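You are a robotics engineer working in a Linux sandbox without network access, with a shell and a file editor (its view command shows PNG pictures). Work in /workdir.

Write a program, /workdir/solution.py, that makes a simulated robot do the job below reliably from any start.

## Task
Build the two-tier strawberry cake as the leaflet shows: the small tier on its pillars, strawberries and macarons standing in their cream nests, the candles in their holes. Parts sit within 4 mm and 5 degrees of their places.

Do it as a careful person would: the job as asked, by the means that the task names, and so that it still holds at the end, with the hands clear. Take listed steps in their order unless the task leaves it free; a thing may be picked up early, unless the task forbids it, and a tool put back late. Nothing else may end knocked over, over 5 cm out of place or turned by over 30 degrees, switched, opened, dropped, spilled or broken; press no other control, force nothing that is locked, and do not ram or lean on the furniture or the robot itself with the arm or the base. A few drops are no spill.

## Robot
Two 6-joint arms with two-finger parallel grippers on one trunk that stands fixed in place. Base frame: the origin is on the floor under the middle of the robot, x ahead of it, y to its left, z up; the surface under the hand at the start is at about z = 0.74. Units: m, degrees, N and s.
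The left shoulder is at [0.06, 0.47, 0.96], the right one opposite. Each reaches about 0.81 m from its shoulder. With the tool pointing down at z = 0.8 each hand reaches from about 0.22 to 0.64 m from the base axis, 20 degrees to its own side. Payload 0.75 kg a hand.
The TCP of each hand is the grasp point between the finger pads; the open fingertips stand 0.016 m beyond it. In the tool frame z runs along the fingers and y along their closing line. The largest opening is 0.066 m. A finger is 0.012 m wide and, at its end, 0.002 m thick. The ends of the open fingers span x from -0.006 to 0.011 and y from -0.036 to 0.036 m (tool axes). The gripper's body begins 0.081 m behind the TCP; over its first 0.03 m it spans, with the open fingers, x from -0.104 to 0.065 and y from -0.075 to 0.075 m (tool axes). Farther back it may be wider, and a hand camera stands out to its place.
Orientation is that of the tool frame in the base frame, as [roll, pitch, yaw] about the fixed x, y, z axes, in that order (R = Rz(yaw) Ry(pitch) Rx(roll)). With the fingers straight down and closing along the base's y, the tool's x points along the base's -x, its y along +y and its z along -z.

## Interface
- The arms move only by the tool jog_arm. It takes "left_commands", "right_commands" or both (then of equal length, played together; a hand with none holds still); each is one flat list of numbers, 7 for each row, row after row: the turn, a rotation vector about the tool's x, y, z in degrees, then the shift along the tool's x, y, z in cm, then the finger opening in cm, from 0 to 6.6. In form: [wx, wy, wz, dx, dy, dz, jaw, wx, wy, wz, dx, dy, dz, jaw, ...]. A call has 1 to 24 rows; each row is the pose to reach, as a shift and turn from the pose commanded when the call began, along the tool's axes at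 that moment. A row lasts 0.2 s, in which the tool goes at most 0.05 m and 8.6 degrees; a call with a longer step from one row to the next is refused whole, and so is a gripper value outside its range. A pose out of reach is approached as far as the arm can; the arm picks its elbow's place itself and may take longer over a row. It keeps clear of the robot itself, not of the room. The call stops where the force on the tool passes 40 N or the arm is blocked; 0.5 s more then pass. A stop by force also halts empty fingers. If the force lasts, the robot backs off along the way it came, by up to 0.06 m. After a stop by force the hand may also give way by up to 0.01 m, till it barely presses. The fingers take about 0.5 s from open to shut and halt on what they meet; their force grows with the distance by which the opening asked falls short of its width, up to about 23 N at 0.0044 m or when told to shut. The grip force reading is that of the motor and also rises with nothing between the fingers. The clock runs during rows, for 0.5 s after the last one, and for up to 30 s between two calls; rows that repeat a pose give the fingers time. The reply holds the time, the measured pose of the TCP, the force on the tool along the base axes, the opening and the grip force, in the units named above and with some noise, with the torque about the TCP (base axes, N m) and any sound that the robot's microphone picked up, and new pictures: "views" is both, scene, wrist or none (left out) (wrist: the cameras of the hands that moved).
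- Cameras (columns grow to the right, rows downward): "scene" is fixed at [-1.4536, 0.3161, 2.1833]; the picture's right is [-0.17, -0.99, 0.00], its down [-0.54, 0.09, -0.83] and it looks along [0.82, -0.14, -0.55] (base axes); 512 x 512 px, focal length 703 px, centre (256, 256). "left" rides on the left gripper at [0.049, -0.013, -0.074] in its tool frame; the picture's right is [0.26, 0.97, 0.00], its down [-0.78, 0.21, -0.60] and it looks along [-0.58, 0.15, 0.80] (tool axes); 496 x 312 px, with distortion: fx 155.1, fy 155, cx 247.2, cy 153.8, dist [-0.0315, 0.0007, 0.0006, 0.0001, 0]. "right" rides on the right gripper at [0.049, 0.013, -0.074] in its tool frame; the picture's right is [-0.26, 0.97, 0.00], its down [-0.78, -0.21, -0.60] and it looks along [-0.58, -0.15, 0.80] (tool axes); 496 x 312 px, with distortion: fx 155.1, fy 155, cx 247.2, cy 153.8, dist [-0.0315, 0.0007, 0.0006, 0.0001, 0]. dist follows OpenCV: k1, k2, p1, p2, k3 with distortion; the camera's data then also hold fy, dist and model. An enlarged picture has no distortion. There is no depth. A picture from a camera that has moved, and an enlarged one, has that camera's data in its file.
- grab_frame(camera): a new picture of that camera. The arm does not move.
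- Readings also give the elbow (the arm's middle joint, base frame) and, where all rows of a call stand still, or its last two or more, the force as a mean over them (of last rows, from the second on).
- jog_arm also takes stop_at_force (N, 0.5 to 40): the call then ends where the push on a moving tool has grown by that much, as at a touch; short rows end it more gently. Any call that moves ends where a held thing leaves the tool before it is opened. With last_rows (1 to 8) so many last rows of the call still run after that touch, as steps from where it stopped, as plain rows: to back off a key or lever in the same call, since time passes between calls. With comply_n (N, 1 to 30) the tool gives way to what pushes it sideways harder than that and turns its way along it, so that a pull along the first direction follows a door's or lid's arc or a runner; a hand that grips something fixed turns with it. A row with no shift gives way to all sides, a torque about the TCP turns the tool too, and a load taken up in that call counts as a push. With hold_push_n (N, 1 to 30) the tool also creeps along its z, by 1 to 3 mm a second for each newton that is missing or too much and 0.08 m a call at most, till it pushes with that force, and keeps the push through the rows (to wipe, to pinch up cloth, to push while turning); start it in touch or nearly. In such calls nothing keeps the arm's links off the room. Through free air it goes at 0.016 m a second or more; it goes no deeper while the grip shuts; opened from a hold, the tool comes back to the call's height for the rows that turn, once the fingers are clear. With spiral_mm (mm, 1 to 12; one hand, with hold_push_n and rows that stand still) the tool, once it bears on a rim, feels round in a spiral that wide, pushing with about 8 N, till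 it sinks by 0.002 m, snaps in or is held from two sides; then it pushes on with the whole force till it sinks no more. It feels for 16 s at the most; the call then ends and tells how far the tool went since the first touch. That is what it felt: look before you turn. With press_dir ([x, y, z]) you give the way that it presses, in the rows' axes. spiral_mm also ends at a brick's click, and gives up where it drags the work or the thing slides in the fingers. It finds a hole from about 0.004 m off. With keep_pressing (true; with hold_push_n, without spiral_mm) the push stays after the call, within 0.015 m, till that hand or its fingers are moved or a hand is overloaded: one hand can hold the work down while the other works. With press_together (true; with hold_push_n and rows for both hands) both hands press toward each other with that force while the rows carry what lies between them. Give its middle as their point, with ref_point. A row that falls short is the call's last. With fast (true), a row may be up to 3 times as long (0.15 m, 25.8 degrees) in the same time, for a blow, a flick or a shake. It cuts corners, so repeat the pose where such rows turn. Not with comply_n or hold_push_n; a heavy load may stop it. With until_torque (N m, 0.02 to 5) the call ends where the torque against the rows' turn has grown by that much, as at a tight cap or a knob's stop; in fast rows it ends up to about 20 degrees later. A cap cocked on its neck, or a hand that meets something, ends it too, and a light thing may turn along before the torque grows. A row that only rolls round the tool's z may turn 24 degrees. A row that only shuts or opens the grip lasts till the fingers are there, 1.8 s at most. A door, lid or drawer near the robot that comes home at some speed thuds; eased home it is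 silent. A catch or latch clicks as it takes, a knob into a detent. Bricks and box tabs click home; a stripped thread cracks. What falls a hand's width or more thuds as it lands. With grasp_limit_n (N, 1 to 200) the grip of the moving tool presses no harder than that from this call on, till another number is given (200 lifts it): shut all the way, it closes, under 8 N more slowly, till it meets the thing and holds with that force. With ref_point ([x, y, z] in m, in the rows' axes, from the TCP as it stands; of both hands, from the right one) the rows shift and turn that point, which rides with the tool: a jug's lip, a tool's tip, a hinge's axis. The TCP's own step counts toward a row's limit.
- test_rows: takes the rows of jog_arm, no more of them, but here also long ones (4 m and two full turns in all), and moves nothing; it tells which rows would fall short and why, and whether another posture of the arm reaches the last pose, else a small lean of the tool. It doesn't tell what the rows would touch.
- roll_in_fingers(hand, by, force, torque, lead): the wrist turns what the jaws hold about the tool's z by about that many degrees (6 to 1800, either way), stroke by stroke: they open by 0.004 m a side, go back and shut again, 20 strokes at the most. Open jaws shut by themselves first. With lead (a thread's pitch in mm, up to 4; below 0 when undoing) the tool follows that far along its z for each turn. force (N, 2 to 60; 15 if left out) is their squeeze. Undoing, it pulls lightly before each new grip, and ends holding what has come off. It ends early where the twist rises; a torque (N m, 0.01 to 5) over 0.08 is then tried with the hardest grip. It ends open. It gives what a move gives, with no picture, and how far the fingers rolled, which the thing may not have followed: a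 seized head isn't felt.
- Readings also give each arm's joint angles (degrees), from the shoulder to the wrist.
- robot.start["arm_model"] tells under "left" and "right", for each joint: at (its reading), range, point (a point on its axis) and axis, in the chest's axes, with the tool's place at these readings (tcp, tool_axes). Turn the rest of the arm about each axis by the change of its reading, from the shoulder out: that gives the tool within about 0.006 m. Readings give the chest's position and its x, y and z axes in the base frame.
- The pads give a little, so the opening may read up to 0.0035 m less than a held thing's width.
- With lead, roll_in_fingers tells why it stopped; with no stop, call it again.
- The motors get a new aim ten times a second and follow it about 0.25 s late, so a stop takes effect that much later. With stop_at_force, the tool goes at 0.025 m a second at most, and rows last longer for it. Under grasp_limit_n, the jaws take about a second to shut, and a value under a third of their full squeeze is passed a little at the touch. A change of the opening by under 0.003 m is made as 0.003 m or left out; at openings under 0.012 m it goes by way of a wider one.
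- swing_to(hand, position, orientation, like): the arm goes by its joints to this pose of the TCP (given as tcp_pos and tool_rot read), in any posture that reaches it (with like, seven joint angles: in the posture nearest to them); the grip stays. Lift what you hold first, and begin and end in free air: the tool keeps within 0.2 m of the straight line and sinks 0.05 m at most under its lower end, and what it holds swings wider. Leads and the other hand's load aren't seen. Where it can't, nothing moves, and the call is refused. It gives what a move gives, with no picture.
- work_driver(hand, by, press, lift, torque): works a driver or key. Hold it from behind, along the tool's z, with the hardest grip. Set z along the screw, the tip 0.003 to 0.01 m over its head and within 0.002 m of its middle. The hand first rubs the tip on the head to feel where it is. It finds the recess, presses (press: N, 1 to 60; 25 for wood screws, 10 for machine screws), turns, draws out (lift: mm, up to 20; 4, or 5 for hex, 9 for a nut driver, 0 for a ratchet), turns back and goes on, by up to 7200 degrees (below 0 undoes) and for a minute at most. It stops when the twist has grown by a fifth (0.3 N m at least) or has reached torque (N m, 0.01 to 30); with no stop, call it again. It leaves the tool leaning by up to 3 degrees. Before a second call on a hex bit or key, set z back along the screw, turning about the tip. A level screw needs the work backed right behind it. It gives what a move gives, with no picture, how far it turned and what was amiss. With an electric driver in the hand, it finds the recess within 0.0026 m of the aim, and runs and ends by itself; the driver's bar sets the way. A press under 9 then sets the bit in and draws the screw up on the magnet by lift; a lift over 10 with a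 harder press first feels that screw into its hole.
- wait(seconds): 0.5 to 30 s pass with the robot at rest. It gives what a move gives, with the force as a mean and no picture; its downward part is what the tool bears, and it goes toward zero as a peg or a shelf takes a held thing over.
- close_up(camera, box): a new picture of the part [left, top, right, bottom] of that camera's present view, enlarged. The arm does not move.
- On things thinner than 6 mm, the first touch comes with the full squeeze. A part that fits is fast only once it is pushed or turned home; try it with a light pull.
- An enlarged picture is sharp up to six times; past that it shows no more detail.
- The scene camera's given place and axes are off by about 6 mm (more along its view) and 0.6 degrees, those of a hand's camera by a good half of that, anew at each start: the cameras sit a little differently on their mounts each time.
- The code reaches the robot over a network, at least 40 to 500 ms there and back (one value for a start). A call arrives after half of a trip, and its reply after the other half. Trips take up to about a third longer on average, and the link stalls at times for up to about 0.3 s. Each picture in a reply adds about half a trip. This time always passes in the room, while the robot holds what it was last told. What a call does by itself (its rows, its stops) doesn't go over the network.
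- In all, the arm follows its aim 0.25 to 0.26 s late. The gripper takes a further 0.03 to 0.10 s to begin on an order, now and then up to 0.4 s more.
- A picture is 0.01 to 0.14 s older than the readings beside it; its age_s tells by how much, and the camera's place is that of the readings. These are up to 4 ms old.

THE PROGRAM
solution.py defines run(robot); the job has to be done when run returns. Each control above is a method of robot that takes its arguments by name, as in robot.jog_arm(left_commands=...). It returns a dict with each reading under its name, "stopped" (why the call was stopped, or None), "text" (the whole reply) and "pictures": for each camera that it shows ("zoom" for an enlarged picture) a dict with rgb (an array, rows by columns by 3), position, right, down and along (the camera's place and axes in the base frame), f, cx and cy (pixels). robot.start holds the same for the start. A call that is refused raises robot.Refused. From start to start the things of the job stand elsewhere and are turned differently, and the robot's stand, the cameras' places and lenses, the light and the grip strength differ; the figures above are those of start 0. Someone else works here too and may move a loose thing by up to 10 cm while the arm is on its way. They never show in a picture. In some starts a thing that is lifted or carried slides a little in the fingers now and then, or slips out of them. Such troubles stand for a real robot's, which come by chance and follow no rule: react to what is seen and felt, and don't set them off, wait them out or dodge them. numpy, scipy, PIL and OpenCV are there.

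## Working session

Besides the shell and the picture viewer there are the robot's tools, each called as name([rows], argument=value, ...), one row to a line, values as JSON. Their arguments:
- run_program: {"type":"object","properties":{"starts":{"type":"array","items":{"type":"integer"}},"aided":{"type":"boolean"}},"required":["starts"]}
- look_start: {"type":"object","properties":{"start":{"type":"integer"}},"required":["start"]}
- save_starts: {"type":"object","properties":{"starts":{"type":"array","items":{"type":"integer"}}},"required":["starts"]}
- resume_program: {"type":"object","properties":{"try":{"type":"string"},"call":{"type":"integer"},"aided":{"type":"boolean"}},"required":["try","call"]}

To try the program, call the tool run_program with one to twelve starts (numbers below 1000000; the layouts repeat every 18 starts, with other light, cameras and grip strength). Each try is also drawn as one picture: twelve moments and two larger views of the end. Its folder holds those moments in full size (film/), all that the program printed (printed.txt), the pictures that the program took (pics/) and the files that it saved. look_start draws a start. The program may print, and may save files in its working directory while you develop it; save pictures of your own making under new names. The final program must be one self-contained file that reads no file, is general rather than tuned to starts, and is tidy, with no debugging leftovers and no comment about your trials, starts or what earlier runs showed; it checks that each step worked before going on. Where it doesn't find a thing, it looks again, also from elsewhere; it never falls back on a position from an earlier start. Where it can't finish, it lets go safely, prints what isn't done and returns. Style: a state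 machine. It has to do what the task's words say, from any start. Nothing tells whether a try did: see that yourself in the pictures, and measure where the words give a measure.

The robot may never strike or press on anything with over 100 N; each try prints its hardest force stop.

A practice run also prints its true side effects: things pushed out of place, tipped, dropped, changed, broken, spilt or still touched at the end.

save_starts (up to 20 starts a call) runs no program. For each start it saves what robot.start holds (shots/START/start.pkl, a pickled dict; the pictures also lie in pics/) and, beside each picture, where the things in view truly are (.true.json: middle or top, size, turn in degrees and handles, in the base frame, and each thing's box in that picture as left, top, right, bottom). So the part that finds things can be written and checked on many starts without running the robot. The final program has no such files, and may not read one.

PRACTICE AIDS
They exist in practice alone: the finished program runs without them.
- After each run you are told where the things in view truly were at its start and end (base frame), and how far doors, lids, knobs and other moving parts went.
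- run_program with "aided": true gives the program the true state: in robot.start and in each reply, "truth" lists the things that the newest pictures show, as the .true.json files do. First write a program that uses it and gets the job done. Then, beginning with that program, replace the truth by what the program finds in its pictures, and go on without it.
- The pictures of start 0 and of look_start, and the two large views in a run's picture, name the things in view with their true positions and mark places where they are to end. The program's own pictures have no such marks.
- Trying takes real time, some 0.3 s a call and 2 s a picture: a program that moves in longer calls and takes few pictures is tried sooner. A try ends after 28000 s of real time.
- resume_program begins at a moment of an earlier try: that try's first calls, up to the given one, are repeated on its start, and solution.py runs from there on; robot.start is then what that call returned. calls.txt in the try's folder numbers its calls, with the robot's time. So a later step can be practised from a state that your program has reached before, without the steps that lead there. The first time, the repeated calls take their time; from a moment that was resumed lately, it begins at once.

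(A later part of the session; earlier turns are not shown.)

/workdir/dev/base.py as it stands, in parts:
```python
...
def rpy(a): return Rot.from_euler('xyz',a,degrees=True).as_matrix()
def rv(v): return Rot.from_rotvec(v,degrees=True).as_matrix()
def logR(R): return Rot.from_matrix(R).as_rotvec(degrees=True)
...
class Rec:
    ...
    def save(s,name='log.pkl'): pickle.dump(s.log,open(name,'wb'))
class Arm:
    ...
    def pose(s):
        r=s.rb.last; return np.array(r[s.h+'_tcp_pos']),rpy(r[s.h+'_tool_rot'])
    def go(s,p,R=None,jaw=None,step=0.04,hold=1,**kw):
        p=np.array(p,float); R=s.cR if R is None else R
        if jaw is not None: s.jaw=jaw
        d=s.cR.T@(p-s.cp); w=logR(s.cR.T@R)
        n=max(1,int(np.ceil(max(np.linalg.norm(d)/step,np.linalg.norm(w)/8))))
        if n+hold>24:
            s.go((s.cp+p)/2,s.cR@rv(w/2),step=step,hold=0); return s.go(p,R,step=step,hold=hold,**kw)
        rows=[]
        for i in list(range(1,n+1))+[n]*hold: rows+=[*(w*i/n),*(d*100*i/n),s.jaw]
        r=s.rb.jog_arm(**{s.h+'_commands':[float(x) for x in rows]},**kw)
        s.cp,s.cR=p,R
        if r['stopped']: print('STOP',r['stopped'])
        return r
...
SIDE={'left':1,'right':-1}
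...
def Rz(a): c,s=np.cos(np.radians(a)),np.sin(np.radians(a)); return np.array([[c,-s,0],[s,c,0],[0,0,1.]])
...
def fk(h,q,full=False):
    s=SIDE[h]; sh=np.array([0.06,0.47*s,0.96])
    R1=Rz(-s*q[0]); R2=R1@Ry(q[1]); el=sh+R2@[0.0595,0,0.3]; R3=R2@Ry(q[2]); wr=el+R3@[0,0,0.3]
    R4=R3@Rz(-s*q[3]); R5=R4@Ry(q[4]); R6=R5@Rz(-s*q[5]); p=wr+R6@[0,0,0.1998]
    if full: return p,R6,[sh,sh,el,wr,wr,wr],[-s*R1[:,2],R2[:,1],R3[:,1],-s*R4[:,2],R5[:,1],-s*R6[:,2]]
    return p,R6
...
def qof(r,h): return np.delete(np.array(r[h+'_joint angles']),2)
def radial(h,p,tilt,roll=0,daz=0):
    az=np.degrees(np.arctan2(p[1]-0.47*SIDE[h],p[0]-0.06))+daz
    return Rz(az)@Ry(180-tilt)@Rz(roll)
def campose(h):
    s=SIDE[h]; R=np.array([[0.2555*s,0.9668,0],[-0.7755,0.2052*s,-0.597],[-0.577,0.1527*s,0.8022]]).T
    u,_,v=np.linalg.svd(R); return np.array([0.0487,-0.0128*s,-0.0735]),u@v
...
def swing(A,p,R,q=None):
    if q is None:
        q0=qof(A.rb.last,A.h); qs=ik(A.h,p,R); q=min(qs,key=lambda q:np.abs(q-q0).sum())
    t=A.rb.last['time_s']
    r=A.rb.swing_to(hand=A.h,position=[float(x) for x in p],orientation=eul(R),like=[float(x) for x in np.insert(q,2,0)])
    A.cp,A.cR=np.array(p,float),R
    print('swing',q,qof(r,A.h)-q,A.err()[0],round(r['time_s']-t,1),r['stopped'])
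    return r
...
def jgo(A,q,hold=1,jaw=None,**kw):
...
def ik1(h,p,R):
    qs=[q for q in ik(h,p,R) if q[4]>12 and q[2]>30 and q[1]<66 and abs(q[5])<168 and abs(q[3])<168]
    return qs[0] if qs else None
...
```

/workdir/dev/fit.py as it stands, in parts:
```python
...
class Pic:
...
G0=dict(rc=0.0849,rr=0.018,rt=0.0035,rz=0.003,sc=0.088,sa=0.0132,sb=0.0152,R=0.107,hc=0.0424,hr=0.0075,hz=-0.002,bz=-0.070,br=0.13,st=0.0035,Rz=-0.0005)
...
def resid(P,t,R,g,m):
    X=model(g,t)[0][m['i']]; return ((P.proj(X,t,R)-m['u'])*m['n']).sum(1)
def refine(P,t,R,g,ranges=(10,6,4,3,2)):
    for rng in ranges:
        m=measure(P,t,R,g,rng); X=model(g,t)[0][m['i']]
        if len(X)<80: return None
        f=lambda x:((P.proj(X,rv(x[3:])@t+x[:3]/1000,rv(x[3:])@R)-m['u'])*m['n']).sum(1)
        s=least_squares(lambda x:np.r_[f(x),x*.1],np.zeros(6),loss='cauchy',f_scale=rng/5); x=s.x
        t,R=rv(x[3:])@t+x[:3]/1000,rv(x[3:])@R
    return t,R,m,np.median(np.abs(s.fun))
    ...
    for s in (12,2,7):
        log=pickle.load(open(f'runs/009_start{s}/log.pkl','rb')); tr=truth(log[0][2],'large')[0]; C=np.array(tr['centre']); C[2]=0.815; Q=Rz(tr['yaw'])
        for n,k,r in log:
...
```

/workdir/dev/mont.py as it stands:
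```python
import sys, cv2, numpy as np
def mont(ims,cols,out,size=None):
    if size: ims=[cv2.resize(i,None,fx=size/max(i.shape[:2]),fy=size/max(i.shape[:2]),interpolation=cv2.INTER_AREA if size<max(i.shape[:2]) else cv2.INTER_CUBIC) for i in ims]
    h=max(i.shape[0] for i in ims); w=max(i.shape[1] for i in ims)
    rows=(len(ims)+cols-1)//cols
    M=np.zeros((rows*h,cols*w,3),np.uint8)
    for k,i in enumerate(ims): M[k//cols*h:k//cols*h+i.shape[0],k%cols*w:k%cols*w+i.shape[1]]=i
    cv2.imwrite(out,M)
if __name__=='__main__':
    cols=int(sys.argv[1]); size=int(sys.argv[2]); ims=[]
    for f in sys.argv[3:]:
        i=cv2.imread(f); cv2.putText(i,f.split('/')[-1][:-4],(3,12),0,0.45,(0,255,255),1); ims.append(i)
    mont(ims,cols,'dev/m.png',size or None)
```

```bash
cd /workdir; cat > dev/fit2.py <<'E'
import sys; sys.path.insert(0,'/workdir/dev')
from fit import *
O=pickle.load(open('dev/cal0.pkl','rb')); g=dict(G0); keys=[k for k in g if k not in('rc','Rz')]
Ps=[Pic(o['p']) for o in O]
for it in range(3):
    H=np.zeros((len(keys),)*2); b=np.zeros(len(keys)); es=[]
    for o,P in zip(O,Ps):
        r=refine(P,o['t'],o['R'],g,(3,2))
        if r is None: continue
        t,R,m,e=r; o['t'],o['R'],o['e'],o['n']=t,R,e,len(m['i']); es.append(e)
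        r0=resid(P,t,R,g,m); w=1/(1+(r0/.5)**2)
        Jp=np.stack([(resid(P,rv(x[3:])@t+x[:3]/1000,rv(x[3:])@R,g,m)-r0)/.01 for x in np.eye(6)*.01],1)
        Jg=np.stack([(resid(P,t,R,{**g,k:g[k]+1e-5},m)-r0)/.01 for k in keys],1)
        A=Jp.T@(w[:,None]*Jp); o['cov']=np.linalg.inv(A)*.3**2; Jg=Jg-Jp@np.linalg.solve(A,Jp.T@(w[:,None]*Jg))
        H+=Jg.T@(w[:,None]*Jg); b+=Jg.T@(w*r0)
    d=-np.linalg.solve(H,b)
    print(np.median(es),{k:round(v*1000,2) for k,v in g.items()})
    if it<2:
        for k,x in zip(keys,d): g[k]+=x/1000
print(np.median([np.sqrt(np.diag(o['cov'])) for o in O],0))
pickle.dump((g,[{k:v for k,v in o.items() if k!='p'}|{'ct':P.t,'cR':P.R} for o,P in zip(O,Ps)]),open('dev/cal1.pkl','wb'))
E
time python3 dev/fit2.py
cat > dev/fit3.py <<'E'
import sys; sys.path.insert(0,'/workdir/dev')
from fit import *
g,O=pickle.load(open('dev/cal1.pkl','rb'))
def grav(h,q):
    p,R,pts,ax=fk(h,q,True); sh,el,wr=pts[0],pts[2],pts[3]
    M=[(1,0.8,(sh+el)/2+(el-sh)*.15),(2,0.32,el+(wr-el)*.35),(3,0.41,el+(wr-el)*.8),(4,0.12,wr+R@[0,0,0.045]),(5,0.55,wr+R@[-0.01,0,0.11])]
    return np.array([sum(np.cross(c-pts[j],[0,0,-9.81*m])@ax[j] for k,m,c in M if k>=j) for j in range(6)])
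def run(mode):
  for s in (12,2,7):
    for h in ('left','right'):
        D=[o for o in O if o['s']==s and o['h']==h]; 
        for o in D:
            o['pt']=np.array(o['last'][h+'_tcp_pos']); o['q']=qof(o['last'],h); o['tau']=grav(h,o['q']); o['fp'],o['fR']=fk(h,o['q'])
        def f(x):
            out=[]
            for o in D:
                dq=x[:6].copy()
                if 'g' in mode: dq+=x[17:23]*o['tau']
                if 'b' in mode: dq+=x[23:29]*np.tanh(o['tau']/0.05)
                p,R=fk(h,o['q']+dq); dR=R@o['fR'].T; 
                cp=p+dR@(o['ct']-o['fp'])+R@x[6:9]/1000; cR=R@rv(x[9:12])@R.T@dR@o['cR']
                if 't' in mode: cp=cp+R@np.cross(np.radians(x[9:12]),R.T@(cp-p))
                Q=o['Q']@Rz(x[15]); tt=o['C']+x[12:15]/1000+Q@o['t']*(1+x[16]/100); RR=Q@o['R']
                out.append(np.r_[(tt-cp)*1000,logR(RR@cR.T)*3])
            return np.r_[np.concatenate(out),x[:6]*.1,x[6:12]*.1,x[12:14]*.5,x[14]*.1,x[15],x[16]*.1,x[17:]*.05]
        S=least_squares(f,np.zeros(29),loss='soft_l1',f_scale=1); r=S.fun[:6*len(D)].reshape(-1,6)/[1,1,1,3,3,3]; x=S.x
        np.set_printoptions(precision=2)
        print(s,h,'res',np.median(np.abs(r),0)*1.48,'\n   off',x[:6],'cam',x[6:12],'cake',x[12:17],'\n   k',x[17:23],'b',x[23:])
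if __name__=='__main__':
  for mode in sys.argv[1:]: print('==',mode); run(mode)
E
python3 dev/fit3.py o gb
```

```text
0.21263012337561935 {'rc': 84.9, 'rr': 18.0, 'rt': 3.5, 'rz': 3.0, 'sc': 88.0, 'sa': 13.2, 'sb': 15.2, 'R': 107.0, 'hc': 42.4, 'hr': 7.5, 'hz': -2.0, 'bz': -70.0, 'br': 130.0, 'st': 3.5, 'Rz': -0.5}
0.13668541627940844 {'rc': 84.9, 'rr': np.float64(18.01), 'rt': np.float64(3.39), 'rz': np.float64(3.51), 'sc': np.float64(87.91), 'sa': np.float64(13.29), 'sb': np.float64(15.13), 'R': np.float64(108.31), 'hc': np.float64(42.8), 'hr': np.float64(7.34), 'hz': np.float64(-1.36), 'bz': np.float64(-67.15), 'br': np.float64(130.02), 'st': np.float64(3.26), 'Rz': -0.5}
0.12603392801141336 {'rc': 84.9, 'rr': np.float64(18.02), 'rt': np.float64(3.34), 'rz': np.float64(3.5), 'sc': np.float64(87.91), 'sa': np.float64(13.32), 'sb': np.float64(15.13), 'R': np.float64(108.54), 'hc': np.float64(42.87), 'hr': np.float64(7.33), 'hz': np.float64(-1.31), 'bz': np.float64(-66.5), 'br': np.float64(130.08), 'st': np.float64(3.18), 'Rz': -0.5}
[0.034  0.0378 0.0652 0.0302 0.0302 0.0186]
== o
12 left res [0.31 0.25 0.42 0.06 0.12 0.04] 
   off [ 1.43  0.28 -0.1  -3.69  0.06  0.04] cam [ 1.37 -1.24 -1.69  0.15  0.01 -2.22] cake [-1.21  1.71 -1.58 -0.3   0.34] 
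   k [0. 0. 0. 0. 0. 0.] b [0. 0. 0. 0. 0. 0.]
12 right res [0.27 0.49 0.43 0.14 0.14 0.05] 
   off [-0.5   0.07 -0.01  0.28  1.76  2.91] cam [-1.21 -1.08  0.55 -0.04  0.14 -0.87] cake [-2.17 -1.76 -1.88 -0.55  0.22] 
   k [0. 0. 0. 0. 0. 0.] b [0. 0. 0. 0. 0. 0.]
2 left res [0.36 0.27 0.41 0.09 0.08 0.03] 
   off [-0.52  0.08  0.02  2.09 -2.45 -3.06] cam [1.09 1.02 2.39 0.17 0.34 0.82] cake [ 7.11 -3.17 -1.8   0.2   0.23] 
   k [0. 0. 0. 0. 0. 0.] b [0. 0. 0. 0. 0. 0.]
2 right res [0.31 0.42 0.35 0.11 0.06 0.04] 
   off [-0.28 -0.1   0.24  0.89 -0.65  0.35] cam [ 2.37  1.15  0.66  0.05  0.03 -1.64] cake [ 0.36  0.26 -1.25  0.28  0.15] 
   k [0. 0. 0. 0. 0. 0.] b [0. 0. 0. 0. 0. 0.]
7 left res [0.32 0.25 0.56 0.09 0.08 0.04] 
   off [ 0.91  0.03 -0.04 -2.41 -0.05 -0.61] cam [-4.2   1.    7.14 -0.31  0.04  0.68] cake [-0.82  0.87 -1.29 -0.02  0.25] 
   k [0. 0. 0. 0. 0. 0.] b [0. 0. 0. 0. 0. 0.]
7 right res [0.41 0.44 0.38 0.1  0.07 0.04] 
   off [-1.22  0.02 -0.11  3.09  0.62  1.42] cam [-2.94  1.8   0.62 -0.32  0.06 -1.31] cake [ 0.67  1.14 -1.08 -0.28  0.08] 
   k [0. 0. 0. 0. 0. 0.] b [0. 0. 0. 0. 0. 0.]
== gb
12 left res [0.27 0.26 0.47 0.06 0.08 0.04] 
   off [ 1.43  0.06  0.05 -3.7   0.03 -0.04] cam [ 1.33 -1.3  -1.44  0.15 -0.01 -2.3 ] cake [-1.15  1.62 -1.91 -0.31  0.36] 
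   k [-0.   -0.   -0.1   0.27  0.33 -1.5 ] b [ 0.    0.25  0.21  0.01 -0.04  0.1 ]
12 right res [0.29 0.43 0.5  0.09 0.09 0.05] 
   off [-0.49 -0.01 -0.03  0.24  1.69  2.95] cam [-1.24 -1.13  1.13 -0.05  0.1  -0.92] cake [-2.17 -1.77 -2.46 -0.54  0.24] 
   k [-0.    0.01  0.06  0.51  0.34  0.62] b [-0.   -0.03 -0.12  0.01 -0.   -0.01]
2 left res [0.37 0.31 0.48 0.06 0.06 0.03] 
   off [-0.52  0.04 -0.04  2.08 -2.76 -3.01] cam [1.09 1.07 2.25 0.18 0.35 0.87] cake [ 7.3  -3.21 -1.82  0.21  0.22] 
   k [ 0.   -0.01  0.04 -0.34 -0.13  1.75] b [-0.    0.16 -0.14  0.02  0.33 -0.1 ]
2 right res [0.3  0.43 0.36 0.1  0.07 0.04] 
   off [-0.28 -0.02  0.14  0.88 -0.54  0.32] cam [ 2.38  1.17  0.79  0.04  0.02 -1.61] cake [ 0.34  0.24 -1.3   0.28  0.14] 
   k [ 0.    0.   -0.13  0.18  0.37 -1.61] b [-0.   -0.09  0.56 -0.01 -0.18  0.04]
7 left res [0.29 0.31 0.45 0.08 0.06 0.03] 
   off [ 0.91 -0.02  0.11 -2.39 -0.01 -0.69] cam [-4.23  0.93  7.38 -0.32  0.01  0.61] cake [-0.95  1.01 -1.34 -0.02  0.28] 
   k [-0.    0.02 -0.17  0.29  0.58 -0.03] b [ 0.   -0.1   0.45  0.03 -0.12  0.  ]
7 right res [0.41 0.46 0.38 0.11 0.08 0.03] 
   off [-1.22  0.02 -0.05  3.09  0.71  1.37] cam [-2.99  1.84  0.83 -0.33  0.05 -1.27] cake [ 0.73  1.25 -1.37 -0.28  0.06] 
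   k [-0.   -0.01  0.04 -0.03  0.16  1.41] b [-0.    0.06 -0.19  0.04 -0.13 -0.09]
real	0m28.707s
user	0m27.909s
sys	0m0.838s
```

```bash
cd /workdir; cat > dev/fit4.py <<'E'
import sys; sys.path.insert(0,'/workdir/dev')
from fit3 import *
np.set_printoptions(precision=2)
def fkx(h,q,x):
    p,R,pts,ax=fk(h,q,True); return p+(pts[2]-pts[0])*x[0]/300+(pts[3]-pts[2])*x[1]/300,R
res={}
for s in (12,2,7):
    log=pickle.load(open(f'runs/009_start{s}/log.pkl','rb'))
    prev={}; 
    for h in ('left','right'):
        qs=[(r['time_s'],qof(r,h),r) for n,k,r in log if n=='jog_arm' and h+'_commands' in k]
        D=[o for o in O if o['s']==s and o['h']==h]
        for o in D:
            o['q']=qof(o['last'],h); o['fp'],o['fR']=fk(h,o['q']); i=[t for t,_,_ in qs].index(o['last']['time_s']); o['dir']=np.sign(qs[i][1]-qs[i-1][1]) if i else np.zeros(6)
            o['pt']=np.array(o['last'][h+'_tcp_pos']); o['Rt']=rpy(o['last'][h+'_tool_rot']); o['tau']=grav(h,o['q'])
        print(s,h,'fk-tcp',np.std([o['fp']-o['pt'] for o in D],0)*1000,np.mean([o['fp']-o['pt'] for o in D],0)*1000,'mount sd',np.std([o['Rt'].T@(o['ct']-o['pt']) for o in D],0)*1000,np.std([logR(o['Rt'].T@o['cR']@campose(h)[1].T) for o in D],0))
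        for mode in ('','d','dl','dlg'):
          def f(x):
            out=[]
            for o in D:
                dq=x[:6]+(x[17:23]*o['dir'] if 'd' in mode else 0)+(x[25:31]*o['tau'] if 'g' in mode else 0)
                p,R=fkx(h,o['q']+dq,x[23:25]*('l' in mode)); dR=R@o['fR'].T
                cp=p+dR@(o['ct']-o['fp'])+R@x[6:9]/1000; cR=R@rv(x[9:12])@R.T@dR@o['cR']
                Q=o['Q']@Rz(x[15]); tt=o['C']+x[12:15]/1000+Q@o['t']*(1+x[16]/100); RR=Q@o['R']
                # error expressed at the cake centre
                e=logR(RR@cR.T); out.append(np.r_[(tt-cp+np.cross(np.radians(e),o['C']-cp))*1000,e*3])
            return np.r_[np.concatenate(out),x[:6]*.1,x[6:9]*.1,x[9:12]*1,x[12:14]*.5,x[14]*.1,x[15],x[16]*.1,x[17:]*.05]
          S=least_squares(f,np.zeros(31),loss='soft_l1',f_scale=1); r=S.fun[:6*len(D)].reshape(-1,6)/[1,1,1,3,3,3]; x=S.x
          print('   ',mode,np.median(np.abs(r),0)*1.48,x[17:] if mode=='dlg' else x[:12] if mode=='' else '')
          if mode=='': res[s,h]=x
pickle.dump(res,open('dev/cal2.pkl','wb'))
E
python3 dev/fit4.py
cat > solution.py <<'E'
import sys,os,time
sys.path.insert(0,'/workdir/dev')
from base import *
def run(robot):
    rb=Rec(robot); L=Arm(rb,'left'); R=Arm(rb,'right')
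    for A in (L,R):
        p=np.array([0.45,0.3*SIDE[A.h],1.05]); jgo(A,ik1(A.h,p,radial(A.h,p,50,0,0)))
        for jaw in (6.6,5,3.5,2,1,0):
            r=jgo(A,A.q,jaw=jaw,hold=3); rb.close_up(camera=A.h,box=[150,90,350,216]); 
            if jaw in(6.6,2): rb.close_up(camera=A.h,box=[0,0,496,312])
        jgo(A,A.q,jaw=6.6)
    if robot.start['left_tcp_pos'][0]==0.3127:
        A=L; p=np.array([0.5,0.1,0.95]); Rt=radial('left',p,35); swing(A,p,Rt)
        def st(tag,r): print(tag,(A.pose()[0]-p)*1000,qof(r,'left')-ik1('left',A.cp,A.cR),r['left_ft_force'],r['time_s'])
        for i in range(3): st('wait',rb.wait(seconds=1))
        for ax in range(3):
            for d in (1,2,3,5,8,12,8,5,3,2,1,0,-1,-2,-4,-8,0):
                st(f'{ax} {d}',A.go(p+np.eye(3)[ax]*d/1000,hold=1))
            for i in range(2): st('wait',rb.wait(seconds=2))
    rb.save(); print('ok\n'*40)
E
```

```text
12 left fk-tcp [0.28 0.24 0.32] [ 0.02  0.06 -0.05] mount sd [0.36 0.38 0.19] [0.04 0.04 0.03]
     [0.23 0.24 0.25 0.12 0.14 0.03] [ 1.33  0.34 -0.21 -3.58  0.11  2.13  1.84  0.45 -2.54  0.12 -0.01 -0.05]
    d [0.28 0.29 0.29 0.13 0.13 0.03] 
    dl [0.29 0.26 0.25 0.12 0.13 0.03] 
    dlg [0.27 0.25 0.28 0.12 0.13 0.02] [-0.    0.    0.01 -0.   -0.    0.    1.    0.92 -0.   -0.   -0.02  0.22  0.12  0.26]
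12 right fk-tcp [0.24 0.22 0.31] [-0.08 -0.03 -0.03] mount sd [0.34 0.31 0.19] [0.03 0.04 0.03]
     [0.24 0.39 0.38 0.11 0.2  0.06] [-0.44  0.09  0.01  0.18  1.72  2.02 -1.37 -0.59 -0.49 -0.07  0.11  0.01]
    d [0.25 0.39 0.37 0.13 0.2  0.05] 
    dl [0.25 0.38 0.4  0.13 0.2  0.06] 
    dlg [0.31 0.34 0.27 0.11 0.14 0.05] [-0.   -0.01 -0.01 -0.02 -0.   -0.    1.    1.15  0.   -0.    0.11  0.51  0.34  1.08]
2 left fk-tcp [0.26 0.24 0.35] [-0.03  0.04 -0.09] mount sd [0.51 0.45 0.18] [0.05 0.05 0.04]
     [0.2  0.27 0.21 0.09 0.11 0.04] [-0.56  0.01  0.11  2.18 -2.43 -3.95  1.18  0.06  2.39  0.16  0.31  0.02]
    d [0.22 0.29 0.23 0.1  0.11 0.04] 
    dl [0.21 0.27 0.24 0.09 0.1  0.04] 
    dlg [0.21 0.27 0.2  0.1  0.1  0.04] [-0.    0.   -0.   -0.01 -0.   -0.   -3.42 -3.34 -0.    0.01 -0.06 -0.11  0.13  0.3 ]
2 right fk-tcp [0.23 0.24 0.38] [-0.06 -0.04 -0.02] mount sd [0.35 0.41 0.24] [0.05 0.07 0.07]
     [0.16 0.21 0.22 0.13 0.07 0.04] [-0.28 -0.02  0.17  0.88 -0.64 -1.23  2.12  2.61  0.13  0.04 -0.   -0.03]
    d [0.19 0.19 0.25 0.13 0.07 0.04] 
    dl [0.18 0.18 0.23 0.13 0.07 0.04] 
    dlg [0.15 0.17 0.2  0.11 0.06 0.03] [ 0.01 -0.01 -0.    0.01  0.    0.   -0.68  0.29 -0.    0.02 -0.09  0.17  0.27  0.72]
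7 left fk-tcp [0.22 0.24 0.32] [-0.13  0.02 -0.09] mount sd [0.44 0.43 0.2 ] [0.05 0.05 0.04]
     [0.17 0.19 0.27 0.11 0.11 0.02] [ 0.96  0.08 -0.11 -2.45 -0.04 -1.27 -4.21  0.61  6.21 -0.32  0.03  0.03]
    d [0.15 0.18 0.29 0.11 0.11 0.03] 
    dl [0.15 0.18 0.28 0.11 0.11 0.03] 
    dlg [0.16 0.17 0.27 0.1  0.09 0.03] [ 0.   -0.01 -0.01  0.    0.    0.    0.51  0.81 -0.    0.01 -0.12  0.24  0.32  0.68]
7 right fk-tcp [0.21 0.27 0.35] [-0.04 -0.04 -0.06] mount sd [0.43 0.35 0.24] [0.04 0.05 0.04]
     [0.2  0.13 0.24 0.09 0.09 0.04] [-1.19  0.06 -0.13  3.06  0.63  0.18 -3.11  2.78  0.   -0.32  0.02 -0.04]
    d [0.22 0.13 0.21 0.1  0.07 0.04] 
    dl [0.2  0.11 0.22 0.1  0.08 0.04] 
    dlg [0.19 0.09 0.23 0.1  0.08 0.03] [-0.    0.   -0.01 -0.01 -0.    0.   -0.78 -0.58 -0.   -0.    0.01  0.02  0.03  0.44]
```

run_program(starts=[12,2,7], aided=true)

```text
start 12: the program ran to its end; ended at 101 s after 93 calls; force stops 0; side effects: none; picture: runs/010_start12/film.png
truly, at the start (base frame, m): large cake tier middle [0.493, -0.005, 0.781], turned -89.0 degrees; small cake tier middle [0.364, -0.268, 0.774], turned 158.0 degrees; cake pillar middle [0.635, -0.244, 0.798], turned -97.0 degrees; cake pillar middle [0.629, -0.295, 0.798], turned -97.0 degrees; cake pillar middle [0.622, -0.347, 0.798], turned -97.0 degrees; cake pillar middle [0.616, -0.398, 0.798], turned -97.0 degrees; birthday candle middle [0.585, -0.223, 0.788], turned -97.0 degrees; birthday candle middle [0.58, -0.269, 0.788], turned -97.0 degrees; birthday candle middle [0.574, -0.314, 0.788], turned -97.0 degrees; birthday candle middle [0.568, -0.36, 0.788], turned -97.0 degrees; birthday candle middle [0.562, -0.406, 0.788], turned -97.0 degrees; hulled strawberry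 middle [0.671, 0.133, 0.759], turned 89.0 degrees; hulled strawberry middle [0.397, 0.384, 0.767], turned 81.0 degrees; hulled strawberry middle [0.662, 0.19, 0.759], turned 171.0 degrees; hulled strawberry middle [0.539, 0.168, 0.759], turned 166.0 degrees; hulled strawberry middle [0.707, 0.364, 0.759], turned 68.0 degrees
truly, at the end (base frame, m): large cake tier middle [0.493, -0.005, 0.781], turned -89.0 degrees; small cake tier middle [0.364, -0.268, 0.774], turned 158.0 degrees; cake pillar middle [0.635, -0.244, 0.798], turned -97.0 degrees; cake pillar middle [0.629, -0.295, 0.798], turned -97.0 degrees; cake pillar middle [0.622, -0.347, 0.798], turned -97.0 degrees; cake pillar middle [0.616, -0.398, 0.798], turned -97.0 degrees; birthday candle middle [0.585, -0.223, 0.788], turned -97.0 degrees; birthday candle middle [0.58, -0.269, 0.788], turned -97.0 degrees; birthday candle middle [0.574, -0.314, 0.788], turned -97.0 degrees; birthday candle middle [0.568, -0.36, 0.788], turned -97.0 degrees; birthday candle middle [0.562, -0.406, 0.788], turned -97.0 degrees; hulled strawberry middle [0.671, 0.133, 0.759], turned 89.0 degrees; hulled strawberry middle [0.397, 0.384, 0.767], turned 81.0 degrees; hulled strawberry middle [0.662, 0.19, 0.759], turned 171.0 degrees; hulled strawberry middle [0.539, 0.168, 0.759], turned 166.0 degrees; hulled strawberry middle [0.707, 0.364, 0.759], turned 68.0 degrees
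1164 -0.0182 -0.4034] [-5.9, 7.0, -1.0] 71.3
1 -4 [ -2.3   2.  -13.1] [-0.2397  0.4659  1.1023 -0.2352  0.0307 -0.2034] [-6.2, 6.3, -1.0] 72.3
1 -8 [ -2.2  -2.3 -12.4] [-0.2145  0.3798  1.1944 -0.2797  0.0213 -0.0936] [-7.5, 7.2, -0.5] 73.3
1 0 [ -4.4  -0.6 -17.4] [ 0.3392  1.4454  0.424  -0.3     0.1306  0.2   ] [5.7, -6.2, -0.4] 74.3
wait [ -4.5  -0.3 -17.5] [ 0.3392  1.3454  0.524  -0.3     0.1306  0.2   ] [3.9, -6.2, 0.1] 76.9
wait [ -4.4   0.4 -17.5] [ 0.3392  1.3454  0.524  -0.3     0.1306  0.2   ] [4.3, -4.9, -0.4] 79.4
2 1 [ -4.4   0.4 -17.5] [ 0.3392  1.4078  0.6244 -0.3    -0.0323  0.2   ] [2.2, -2.7, -1.4] 80.4
2 2 [ -4.8   0.8 -17.9] [ 0.3392  1.4698  0.7255 -0.3     0.1047  0.2   ] [1.5, -1.2, -1.9] 81.4
2 3 [ -5.    1.1 -18. ] [ 0.2392  1.5313  0.8273 -0.2     0.0414  0.2   ] [0.2, -0.2, -1.9] 82.4
2 5 [ -5.3   1.4 -17.4] [ 0.2392  1.5528  0.9331 -0.3     0.1141  0.2   ] [-1.2, -0.4, -4.1] 83.4
2 8 [ -5.7   1.8 -17.2] [ 0.2392  1.7312  1.147  -0.3    -0.0783  0.2   ] [-0.6, -0.2, -4.8] 84.4
2 12 [ -5.    1.8 -14.4] [ 0.2392  1.9621  0.9756 -0.3     0.0622  0.2   ] [-1.2, 0.7, -4.7] 85.3
2 8 [ -3.9   0.7 -13.1] [ 0.2392  1.7312  0.547  -0.3     0.2217  0.2   ] [5.3, -5.4, -1.9] 86.3
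2 5 [ -3.3   0.2 -12.6] [ 0.2392  1.5528  0.2331 -0.3     0.4141  0.2   ] [2.8, -1.8, 0.0] 87.3
2 3 [ -2.9   0.  -12.3] [ 0.2392  1.4313  0.0273 -0.3     0.5414  0.2   ] [4.3, -3.8, -0.5] 88.3
2 2 [ -2.8   0.  -12.2] [ 0.2392  1.3698 -0.0745 -0.3     0.7047  0.2   ] [2.3, -3.2, 0.5] 89.3
2 1 [ -2.2  -0.7 -11.8] [ 0.2392  1.3078 -0.1756 -0.3     0.5677  0.2   ] [2.1, -2.7, 1.0] 90.3
2 0 [ -2.1  -0.7 -12.2] [ 0.2392  1.2454 -0.076  -0.2     0.4306  0.2   ] [3.5, -4.2, 1.8] 91.3
2 -1 [ -2.9  -0.1 -14.2] [ 0.2392  1.1824  0.2243 -0.2     0.2933  0.2   ] [3.2, -3.6, 1.5] 92.3
2 -2 [ -2.8  -0.1 -14.5] [ 0.2392  1.1189  0.2253 -0.2     0.2558  0.1   ] [2.8, -3.9, 2.1] 93.3
2 -4 [ -2.6  -0.2 -14.7] [ 0.2392  0.9905  0.1294 -0.2     0.38    0.1   ] [2.8, -3.6, 2.9] 94.2
2 -8 [ -3.    0.5 -17.5] [ 0.2392  0.7279  0.346  -0.2     0.2261  0.1   ] [2.0, -2.4, 3.0] 95.2
2 0 [ -5.1   2.3 -19.5] [ 0.2392  1.2454  1.124  -0.2    -0.0694  0.1   ] [-0.6, -0.7, -1.5] 96.2
wait [ -4.9   2.3 -19. ] [ 0.1392  1.1454  1.124  -0.2    -0.0694  0.1   ] [1.2, -1.4, -2.0] 98.8
wait [ -4.9   2.4 -18.5] [ 0.1392  1.1454  1.024  -0.2    -0.0694  0.1   ] [0.9, -1.3, -2.7] 101.4
ok
ok
ok
ok
ok
ok
ok
ok
ok
ok
ok
ok
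ok
ok
ok
ok
ok
ok
ok
ok
ok
ok
ok
ok
ok
ok
ok
ok
ok
ok
ok
ok
ok
ok
ok
ok
ok
ok
ok
ok

start 2: the program ran to its end; ended at 37 s after 32 calls; force stops 0; side effects: none; picture: runs/010_start2/film.png
truly, at the start (base frame, m): large cake tier middle [0.551, 0.06, 0.781], turned -89.0 degrees; small cake tier middle [0.417, -0.315, 0.774], turned 168.0 degrees; cake pillar middle [0.634, -0.161, 0.798], turned -94.0 degrees; cake pillar middle [0.63, -0.212, 0.798], turned -94.0 degrees; cake pillar middle [0.626, -0.264, 0.798], turned -94.0 degrees; cake pillar middle [0.622, -0.316, 0.798], turned -94.0 degrees; birthday candle middle [0.583, -0.143, 0.788], turned -94.0 degrees; birthday candle middle [0.58, -0.188, 0.788], turned -94.0 degrees; birthday candle middle [0.576, -0.234, 0.788], turned -94.0 degrees; birthday candle middle [0.572, -0.28, 0.788], turned -94.0 degrees; birthday candle middle [0.569, -0.326, 0.788], turned -94.0 degrees; hulled strawberry middle [0.658, 0.256, 0.759], turned 38.0 degrees; hulled strawberry middle [0.343, 0.127, 0.759], turned 118.0 degrees; hulled strawberry middle [0.354, -0.05, 0.759], turned 96.0 degrees; hulled strawberry middle [0.556, 0.498, 0.759], turned -2.0 degrees; hulled strawberry middle [0.436, 0.298, 0.767], turned 118.0 degrees
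truly, at the end (base frame, m): large cake tier middle [0.551, 0.06, 0.781], turned -89.0 degrees; small cake tier middle [0.417, -0.315, 0.774], turned 168.0 degrees; cake pillar middle [0.634, -0.161, 0.798], turned -94.0 degrees; cake pillar middle [0.63, -0.212, 0.798], turned -94.0 degrees; cake pillar middle [0.626, -0.264, 0.798], turned -94.0 degrees; cake pillar middle [0.622, -0.316, 0.798], turned -94.0 degrees; birthday candle middle [0.583, -0.143, 0.788], turned -94.0 degrees; birthday candle middle [0.58, -0.188, 0.788], turned -94.0 degrees; birthday candle middle [0.576, -0.234, 0.788], turned -94.0 degrees; birthday candle middle [0.572, -0.28, 0.788], turned -94.0 degrees; birthday candle middle [0.569, -0.326, 0.788], turned -94.0 degrees; hulled strawberry middle [0.658, 0.256, 0.759], turned 38.0 degrees; hulled strawberry middle [0.343, 0.127, 0.759], turned 118.0 degrees; hulled strawberry middle [0.354, -0.05, 0.759], turned 96.0 degrees; hulled strawberry middle [0.556, 0.498, 0.759], turned -2.0 degrees; hulled strawberry middle [0.436, 0.298, 0.767], turned 118.0 degrees
ok
ok
ok
ok
ok
ok
ok
ok
ok
ok
ok
ok
ok
ok
ok
ok
ok
ok
ok
ok
ok
ok
ok
ok
ok
ok
ok
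ok
ok
ok
ok
ok
ok
ok
ok
ok
ok
ok
ok
ok

start 7: the program ran to its end; ended at 40 s after 32 calls; force stops 0; side effects: none; picture: runs/010_start7/film.png
truly, at the start (base frame, m): large cake tier middle [0.461, 0.056, 0.781], turned -172.0 degrees; small cake tier middle [0.347, -0.235, 0.774], turned -48.0 degrees; cake pillar middle [0.634, -0.187, 0.798], turned -78.0 degrees; cake pillar middle [0.644, -0.238, 0.798], turned -78.0 degrees; cake pillar middle [0.655, -0.289, 0.798], turned -78.0 degrees; cake pillar middle [0.665, -0.339, 0.798], turned -78.0 degrees; birthday candle middle [0.58, -0.183, 0.788], turned -78.0 degrees; birthday candle middle [0.589, -0.229, 0.788], turned -78.0 degrees; birthday candle middle [0.598, -0.274, 0.788], turned -78.0 degrees; birthday candle middle [0.608, -0.319, 0.788], turned -78.0 degrees; birthday candle middle [0.617, -0.364, 0.788], turned -78.0 degrees; hulled strawberry middle [0.397, 0.512, 0.759], turned 148.0 degrees; hulled strawberry middle [0.655, 0.288, 0.759], turned -41.0 degrees; hulled strawberry middle [0.757, 0.385, 0.759], turned -62.0 degrees; hulled strawberry middle [0.29, 0.346, 0.759], turned 141.0 degrees; hulled strawberry middle [0.454, 0.408, 0.767], turned -158.0 degrees
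truly, at the end (base frame, m): large cake tier middle [0.461, 0.056, 0.781], turned -172.0 degrees; small cake tier middle [0.347, -0.235, 0.774], turned -48.0 degrees; cake pillar middle [0.634, -0.187, 0.798], turned -78.0 degrees; cake pillar middle [0.644, -0.238, 0.798], turned -78.0 degrees; cake pillar middle [0.655, -0.289, 0.798], turned -78.0 degrees; cake pillar middle [0.665, -0.339, 0.798], turned -78.0 degrees; birthday candle middle [0.58, -0.183, 0.788], turned -78.0 degrees; birthday candle middle [0.589, -0.229, 0.788], turned -78.0 degrees; birthday candle middle [0.598, -0.274, 0.788], turned -78.0 degrees; birthday candle middle [0.608, -0.319, 0.788], turned -78.0 degrees; birthday candle middle [0.617, -0.364, 0.788], turned -78.0 degrees; hulled strawberry middle [0.397, 0.512, 0.759], turned 148.0 degrees; hulled strawberry middle [0.655, 0.288, 0.759], turned -41.0 degrees; hulled strawberry middle [0.757, 0.385, 0.759], turned -62.0 degrees; hulled strawberry middle [0.29, 0.346, 0.759], turned 141.0 degrees; hulled strawberry middle [0.454, 0.408, 0.767], turned -158.0 degrees
ok
ok
ok
ok
ok
ok
ok
ok
ok
ok
ok
ok
ok
ok
ok
ok
ok
ok
ok
ok
ok
ok
ok
ok
ok
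ok
ok
ok
ok
ok
ok
ok
ok
ok
ok
ok
ok
ok
ok
ok
```

```bash
cd /workdir; grep -v '^ok' runs/010_start12/printed.txt | sed 's/  */ /g'
```

```text
swing [40.0608 23.9546 84.776 0. 36.2694 -0. ] [-0.1608 0.4454 1.124 -0.1 0.0306 -0.1 ] [ -3.3 4.5 -12.3] 1.6 None
wait [ -2.7 4. -12.3] [-0.0608 0.5454 0.924 -0.1 0.1306 -0.1 ] [-6.6, 7.0, -0.1] 32.4
wait [ -2.6 3.8 -12.1] [-0.0608 0.5454 0.924 -0.1 0.1306 -0.1 ] [-5.9, 4.7, -1.0] 34.0
wait [ -2.5 3.7 -12. ] [-0.0608 0.5454 0.824 -0.1 0.1306 -0.1 ] [-6.3, 5.3, -1.1] 35.6
0 1 [ -2.4 3.6 -11.9] [ 0.0192 0.5036 1.0538 -0.1774 0.0425 0.0278] [-6.4, 5.1, 0.9] 36.5
0 2 [ -2.1 3.3 -12.6] [ 0.0989 0.4614 1.0846 -0.2542 0.0538 0.1548] [-7.3, 5.6, -0.8] 37.5
0 3 [ -1.9 3.2 -12.4] [ 0.1784 0.3188 1.3163 -0.3304 0.0645 0.281 ] [-8.3, 6.1, -0.7] 38.6
0 5 [ -1.2 2.3 -12.5] [ 0.3365 0.3323 1.3825 -0.3811 -0.0161 0.4309] [-9.2, 6.4, -0.4] 39.6
0 8 [ 0.3 0.8 -11.7] [ 0.4717 0.1994 1.4891 -0.4029 0.0083 0.4997] [-7.6, 5.9, -0.7] 40.6
0 12 [ 4.9 1.5 -11.7] [ 0.3817 0.2161 1.445 -0.3907 0.032 0.3799] [-9.1, 6.6, -0.2] 41.6
0 8 [ 5.3 1.4 -11.5] [ 0.0717 0.7994 0.4891 -0.1029 0.3083 -0.1003] [1.3, -1.3, 2.0] 42.6
0 5 [ 4.4 2.7 -14.3] [-0.1635 1.2323 0.1825 -0.1811 0.2839 -0.1691] [6.2, -3.2, 0.7] 43.5
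0 3 [ 3.6 3.3 -16.4] [-0.3216 1.5188 0.1163 -0.1304 0.2645 -0.319 ] [6.5, -4.2, 0.5] 44.5
0 2 [ 2.8 4.6 -18.3] [-0.4011 1.5614 0.2846 -0.1542 0.2538 -0.2452] [8.0, -5.2, 0.3] 45.5
0 1 [ 2. 4.1 -18.8] [-0.3808 1.7036 0.1538 -0.1774 0.3425 -0.1722] [8.2, -4.9, -0.1] 46.5
0 0 [ 0.9 4.1 -19.8] [-0.3608 1.8454 0.124 -0.2 0.3306 -0.2 ] [8.5, -5.6, -0.5] 47.5
0 -1 [ -0.7 4.2 -21. ] [-0.341 1.9867 0.0951 -0.222 0.3181 -0.2287] [10.1, -6.6, -0.5] 48.5
0 -2 [ -1.4 4. -20. ] [-0.3215 1.9277 0.0671 -0.2435 0.405 -0.1582] [9.6, -7.0, -1.3] 49.4
0 -4 [ -3.5 4.5 -20.5] [-0.3834 1.8084 0.2138 -0.1846 0.3769 -0.2197] [9.6, -6.8, -0.9] 50.4
0 -8 [ -7.5 4.4 -20.7] [-0.3103 1.9652 0.118 -0.1598 0.4134 -0.2527] [10.4, -6.6, -2.0] 51.4
0 0 [ -6.3 1.8 -16.9] [ 0.3392 0.7454 1.324 -0.4 -0.1694 0.4 ] [-6.0, 4.4, -2.8] 52.4
wait [ -5.9 1.7 -16.4] [ 0.3392 0.8454 1.324 -0.4 -0.1694 0.4 ] [-5.0, 3.5, -1.2] 55.0
wait [ -5.4 1.9 -16.1] [ 0.3392 0.8454 1.224 -0.4 -0.1694 0.4 ] [-4.6, 3.3, -1.6] 57.5
1 1 [ -5.6 1.8 -16.1] [ 0.3346 0.9642 0.9316 -0.2927 0.0042 0.3529] [-3.6, 1.1, -1.6] 58.5
1 2 [ -5.4 1.8 -16. ] [ 0.4303 1.0827 0.7399 -0.3859 0.0771 0.5067] [-3.6, 1.8, -0.2] 59.5
1 3 [ -5.1 2.2 -15.9] [ 0.5262 1.2007 0.5492 -0.3797 0.1495 0.3613] [0.2, -1.2, 0.0] 60.5
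1 5 [ -4.3 4.1 -16.7] [ 0.4189 1.4356 0.3701 -0.3691 0.0925 0.3729] [3.9, -4.0, 0.3] 61.5
1 8 [ -4.3 7.8 -21. ] [ 0.41 1.785 0.5076 -0.3576 0.0027 0.3467] [6.9, -6.8, -1.1] 62.4
1 12 [ -5.6 11. -20.7] [ 0.5018 1.6453 0.5689 -0.5504 0.0748 0.5899] [7.2, -8.6, -1.1] 63.4
1 8 [ -5.5 11.2 -20.6] [ 0.11 1.185 1.3076 -0.2576 -0.1973 -0.0533] [-0.7, 1.1, -2.2] 64.4
1 5 [ -4.3 11. -18.8] [-0.1811 0.8356 1.5701 -0.1691 -0.2075 -0.2271] [-3.5, 3.8, -2.6] 65.4
1 3 [ -2.6 9.8 -15.5] [-0.3738 0.6007 1.4492 -0.1797 -0.1505 -0.1387] [-5.4, 5.9, -1.6] 66.4
1 2 [ -1.7 8.8 -13.7] [-0.3697 0.4827 1.3399 -0.1859 -0.1229 -0.1933] [-6.2, 7.1, -1.4] 67.3
1 1 [ -1.4 8.2 -13. ] [-0.4654 0.4642 1.3316 -0.0927 -0.0958 -0.3471] [-6.7, 7.1, -0.1] 68.3
1 0 [ -0.9 7.4 -13.4] [-0.4608 0.5454 1.224 -0. -0.1694 -0.4 ] [-6.3, 6.9, 0.3] 69.4
1 -1 [ -1.6 5.7 -12.9] [-0.3559 0.4261 1.2173 -0.1079 -0.0435 -0.3521] [-7.3, 7.8, -0.7] 70.4
1 -2 [ -1. 4.9 -13.5] [-0.4508 0.5064 1.1115 -0.1164 -0.0182 -0.4034] [-5.9, 7.0, -1.0] 71.3
1 -4 [ -2.3 2. -13.1] [-0.2397 0.4659 1.1023 -0.2352 0.0307 -0.2034] [-6.2, 6.3, -1.0] 72.3
1 -8 [ -2.2 -2.3 -12.4] [-0.2145 0.3798 1.1944 -0.2797 0.0213 -0.0936] [-7.5, 7.2, -0.5] 73.3
1 0 [ -4.4 -0.6 -17.4] [ 0.3392 1.4454 0.424 -0.3 0.1306 0.2 ] [5.7, -6.2, -0.4] 74.3
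wait [ -4.5 -0.3 -17.5] [ 0.3392 1.3454 0.524 -0.3 0.1306 0.2 ] [3.9, -6.2, 0.1] 76.9
wait [ -4.4 0.4 -17.5] [ 0.3392 1.3454 0.524 -0.3 0.1306 0.2 ] [4.3, -4.9, -0.4] 79.4
2 1 [ -4.4 0.4 -17.5] [ 0.3392 1.4078 0.6244 -0.3 -0.0323 0.2 ] [2.2, -2.7, -1.4] 80.4
2 2 [ -4.8 0.8 -17.9] [ 0.3392 1.4698 0.7255 -0.3 0.1047 0.2 ] [1.5, -1.2, -1.9] 81.4
2 3 [ -5. 1.1 -18. ] [ 0.2392 1.5313 0.8273 -0.2 0.0414 0.2 ] [0.2, -0.2, -1.9] 82.4
2 5 [ -5.3 1.4 -17.4] [ 0.2392 1.5528 0.9331 -0.3 0.1141 0.2 ] [-1.2, -0.4, -4.1] 83.4
2 8 [ -5.7 1.8 -17.2] [ 0.2392 1.7312 1.147 -0.3 -0.0783 0.2 ] [-0.6, -0.2, -4.8] 84.4
2 12 [ -5. 1.8 -14.4] [ 0.2392 1.9621 0.9756 -0.3 0.0622 0.2 ] [-1.2, 0.7, -4.7] 85.3
2 8 [ -3.9 0.7 -13.1] [ 0.2392 1.7312 0.547 -0.3 0.2217 0.2 ] [5.3, -5.4, -1.9] 86.3
2 5 [ -3.3 0.2 -12.6] [ 0.2392 1.5528 0.2331 -0.3 0.4141 0.2 ] [2.8, -1.8, 0.0] 87.3
2 3 [ -2.9 0. -12.3] [ 0.2392 1.4313 0.0273 -0.3 0.5414 0.2 ] [4.3, -3.8, -0.5] 88.3
2 2 [ -2.8 0. -12.2] [ 0.2392 1.3698 -0.0745 -0.3 0.7047 0.2 ] [2.3, -3.2, 0.5] 89.3
2 1 [ -2.2 -0.7 -11.8] [ 0.2392 1.3078 -0.1756 -0.3 0.5677 0.2 ] [2.1, -2.7, 1.0] 90.3
2 0 [ -2.1 -0.7 -12.2] [ 0.2392 1.2454 -0.076 -0.2 0.4306 0.2 ] [3.5, -4.2, 1.8] 91.3
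2 -1 [ -2.9 -0.1 -14.2] [ 0.2392 1.1824 0.2243 -0.2 0.2933 0.2 ] [3.2, -3.6, 1.5] 92.3
2 -2 [ -2.8 -0.1 -14.5] [ 0.2392 1.1189 0.2253 -0.2 0.2558 0.1 ] [2.8, -3.9, 2.1] 93.3
2 -4 [ -2.6 -0.2 -14.7] [ 0.2392 0.9905 0.1294 -0.2 0.38 0.1 ] [2.8, -3.6, 2.9] 94.2
2 -8 [ -3. 0.5 -17.5] [ 0.2392 0.7279 0.346 -0.2 0.2261 0.1 ] [2.0, -2.4, 3.0] 95.2
2 0 [ -5.1 2.3 -19.5] [ 0.2392 1.2454 1.124 -0.2 -0.0694 0.1 ] [-0.6, -0.7, -1.5] 96.2
wait [ -4.9 2.3 -19. ] [ 0.1392 1.1454 1.124 -0.2 -0.0694 0.1 ] [1.2, -1.4, -2.0] 98.8
wait [ -4.9 2.4 -18.5] [ 0.1392 1.1454 1.024 -0.2 -0.0694 0.1 ] [0.9, -1.3, -2.7] 101.4
```

```bash
cd /workdir; cat > dev/fric.py <<'E'
import sys; sys.path.insert(0,'/workdir/dev')
from fit3 import *
import matplotlib
E
cat > dev/fric.py <<'E'
import sys; sys.path.insert(0,'/workdir/dev')
from fit3 import *
np.set_printoptions(precision=2)
for s in (12,2,7):
    log=pickle.load(open(f'runs/009_start{s}/log.pkl','rb'))
    for h in ('left','right'):
        cp=np.array(log[0][2][h+'_tcp_pos']); cR=rpy(log[0][2][h+'_tool_rot']); qc=qof(log[0][2],h); D=[]
        for i,(n,k,r) in enumerate(log):
            if n=='jog_arm' and h+'_commands' in k:
                row=np.array(k[h+'_commands'][-7:]); cp=cp+cR@row[3:6]/100; cR=cR@rv(row[:3])
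                q=min(ik(h,cp,cR),key=lambda q:np.abs(q-qof(r,h)).sum())
                if i+1<len(log) and log[i+1][0]=='close_up' and np.abs(q-qc).max()>1: D.append((qof(r,h)-q,q-qc,grav(h,q),q))
                qc=q
        E,M,T,Q=map(np.array,zip(*D)); print(s,h)
        for j in range(6):
            ok=(np.abs(M[:,j])>2.5)&(Q[:,4]>25); d=np.sign(M[ok,j]); A=np.stack([0*d+1,T[ok,j],-d,-d*np.abs(T[ok,j])],1)
            x=np.linalg.solve(A.T@A+1e-3*np.eye(4),A.T@E[ok,j]); print('  j',j,'bias,k,f,f_tau',x,'sd %.3f'%np.std(A@x-E[ok,j]),'tau %.2f %.2f'%(T[:,j].min(),T[:,j].max()))
E
python3 dev/fric.py; python3 dev/mont.py 4 380 runs/010_start12/pics/00[1-8]_zoom.png runs/010_start7/pics/{009,010,012,013}_zoom.png
```

```text
12 left
  j 0 bias,k,f,f_tau [0.01 0.   0.19 0.  ] sd 0.170 tau 0.00 0.00
  j 1 bias,k,f,f_tau [-0.85  0.22 -0.02  0.11] sd 0.283 tau 2.87 8.07
  j 2 bias,k,f,f_tau [ 0.36 -0.14  4.76 -1.29] sd 0.460 tau 3.18 3.60
  j 3 bias,k,f,f_tau [-0.02  0.28  0.03 -0.81] sd 0.199 tau -0.38 0.39
  j 4 bias,k,f,f_tau [ 0.08  1.12  0.27 -0.96] sd 0.285 tau -0.06 0.50
  j 5 bias,k,f,f_tau [ 0.05 -2.83  0.33  1.75] sd 0.233 tau -0.04 0.04
12 right
  j 0 bias,k,f,f_tau [0.23 0.   0.21 0.  ] sd 0.208 tau 0.00 0.00
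  j 1 bias,k,f,f_tau [-0.    0.18  0.45  0.05] sd 0.241 tau 2.34 8.38
  j 2 bias,k,f,f_tau [-0.05  0.24  1.12 -0.2 ] sd 0.384 tau 3.20 3.60
  j 3 bias,k,f,f_tau [-1.37  1.24  0.11 -0.68] sd 0.179 tau -0.45 0.45
  j 4 bias,k,f,f_tau [-0.08  0.33  0.2  -0.37] sd 0.309 tau -0.00 0.50
  j 5 bias,k,f,f_tau [ 0.36 -1.1   0.21  2.12] sd 0.328 tau -0.04 0.04
2 left
  j 0 bias,k,f,f_tau [0.01 0.   0.13 0.  ] sd 0.236 tau 0.00 0.00
  j 1 bias,k,f,f_tau [-2.03  0.37  1.43 -0.11] sd 0.494 tau 3.31 8.25
  j 2 bias,k,f,f_tau [-1.9   0.5  -3.29  1.01] sd 0.975 tau 3.16 3.59
  j 3 bias,k,f,f_tau [ 0.08 -0.87  0.13 -0.37] sd 0.271 tau -0.39 0.35
  j 4 bias,k,f,f_tau [0.02 1.08 0.03 0.2 ] sd 0.480 tau 0.05 0.54
  j 5 bias,k,f,f_tau [-0.13  2.67  0.27 10.65] sd 0.296 tau -0.04 0.03
2 right
  j 0 bias,k,f,f_tau [0.47 0.   0.2  0.  ] sd 0.270 tau 0.00 0.00
  j 1 bias,k,f,f_tau [0.1  0.13 0.36 0.08] sd 0.320 tau 3.98 8.89
  j 2 bias,k,f,f_tau [ 2.94 -0.46  0.46  0.07] sd 0.635 tau 3.12 3.72
  j 3 bias,k,f,f_tau [-1.75  0.03  0.11 -0.09] sd 0.341 tau -0.36 0.45
  j 4 bias,k,f,f_tau [-0.64  1.02 -0.11  1.24] sd 0.455 tau 0.01 0.51
  j 5 bias,k,f,f_tau [ 0.55 -1.7   0.29 -9.29] sd 0.534 tau -0.03 0.04
7 left
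  j 0 bias,k,f,f_tau [-0.    0.    0.11  0.  ] sd 0.183 tau 0.00 0.00
  j 1 bias,k,f,f_tau [-0.98  0.24  0.37  0.04] sd 0.202 tau 2.19 8.02
  j 2 bias,k,f,f_tau [-1.8   0.53 -1.68  0.57] sd 0.404 tau 3.10 3.63
  j 3 bias,k,f,f_tau [-0.   -0.91  0.18 -0.64] sd 0.202 tau -0.37 0.30
  j 4 bias,k,f,f_tau [ 0.28 -0.3   0.02 -0.07] sd 0.296 tau 0.01 0.54
  j 5 bias,k,f,f_tau [ 0.03 -0.99  0.27  7.71] sd 0.259 tau -0.04 0.03
7 right
  j 0 bias,k,f,f_tau [0.4  0.   0.19 0.  ] sd 0.216 tau 0.00 0.00
  j 1 bias,k,f,f_tau [-0.44  0.23  0.96 -0.03] sd 0.300 tau 2.88 8.38
  j 2 bias,k,f,f_tau [-4.18  1.45 -4.17  1.33] sd 0.481 tau 3.20 3.65
  j 3 bias,k,f,f_tau [-1.7   0.91  0.02  0.04] sd 0.370 tau -0.36 0.45
  j 4 bias,k,f,f_tau [-0.14  0.07 -0.13  1.14] sd 0.378 tau 0.01 0.49
  j 5 bias,k,f,f_tau [ 0.59 -3.88  0.23  6.74] sd 0.432 tau -0.04 0.04[ WARN:0@0.037] global loadsave.cpp:275 findDecoder imread_('runs/010_start7/pics/010_zoom.png'): can't open/read file: check file path/integrity
Traceback (most recent call last):
  File "/workdir/dev/mont.py", line 13, in <module>
    mont(ims,cols,'dev/m.png',size or None)
    ~~~~^^^^^^^^^^^^^^^^^^^^^^^^^^^^^^^^^^^
  File "/workdir/dev/mont.py", line 3, in mont
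    if size: ims=[cv2.resize(i,None,fx=size/max(i.shape[:2]),fy=size/max(i.shape[:2]),interpolation=cv2.INTER_AREA if size<max(i.shape[:2]) else cv2.INTER_CUBIC) for i in ims]
                                                ^^^^^^^
AttributeError: 'NoneType' object has no attribute 'shape'
```

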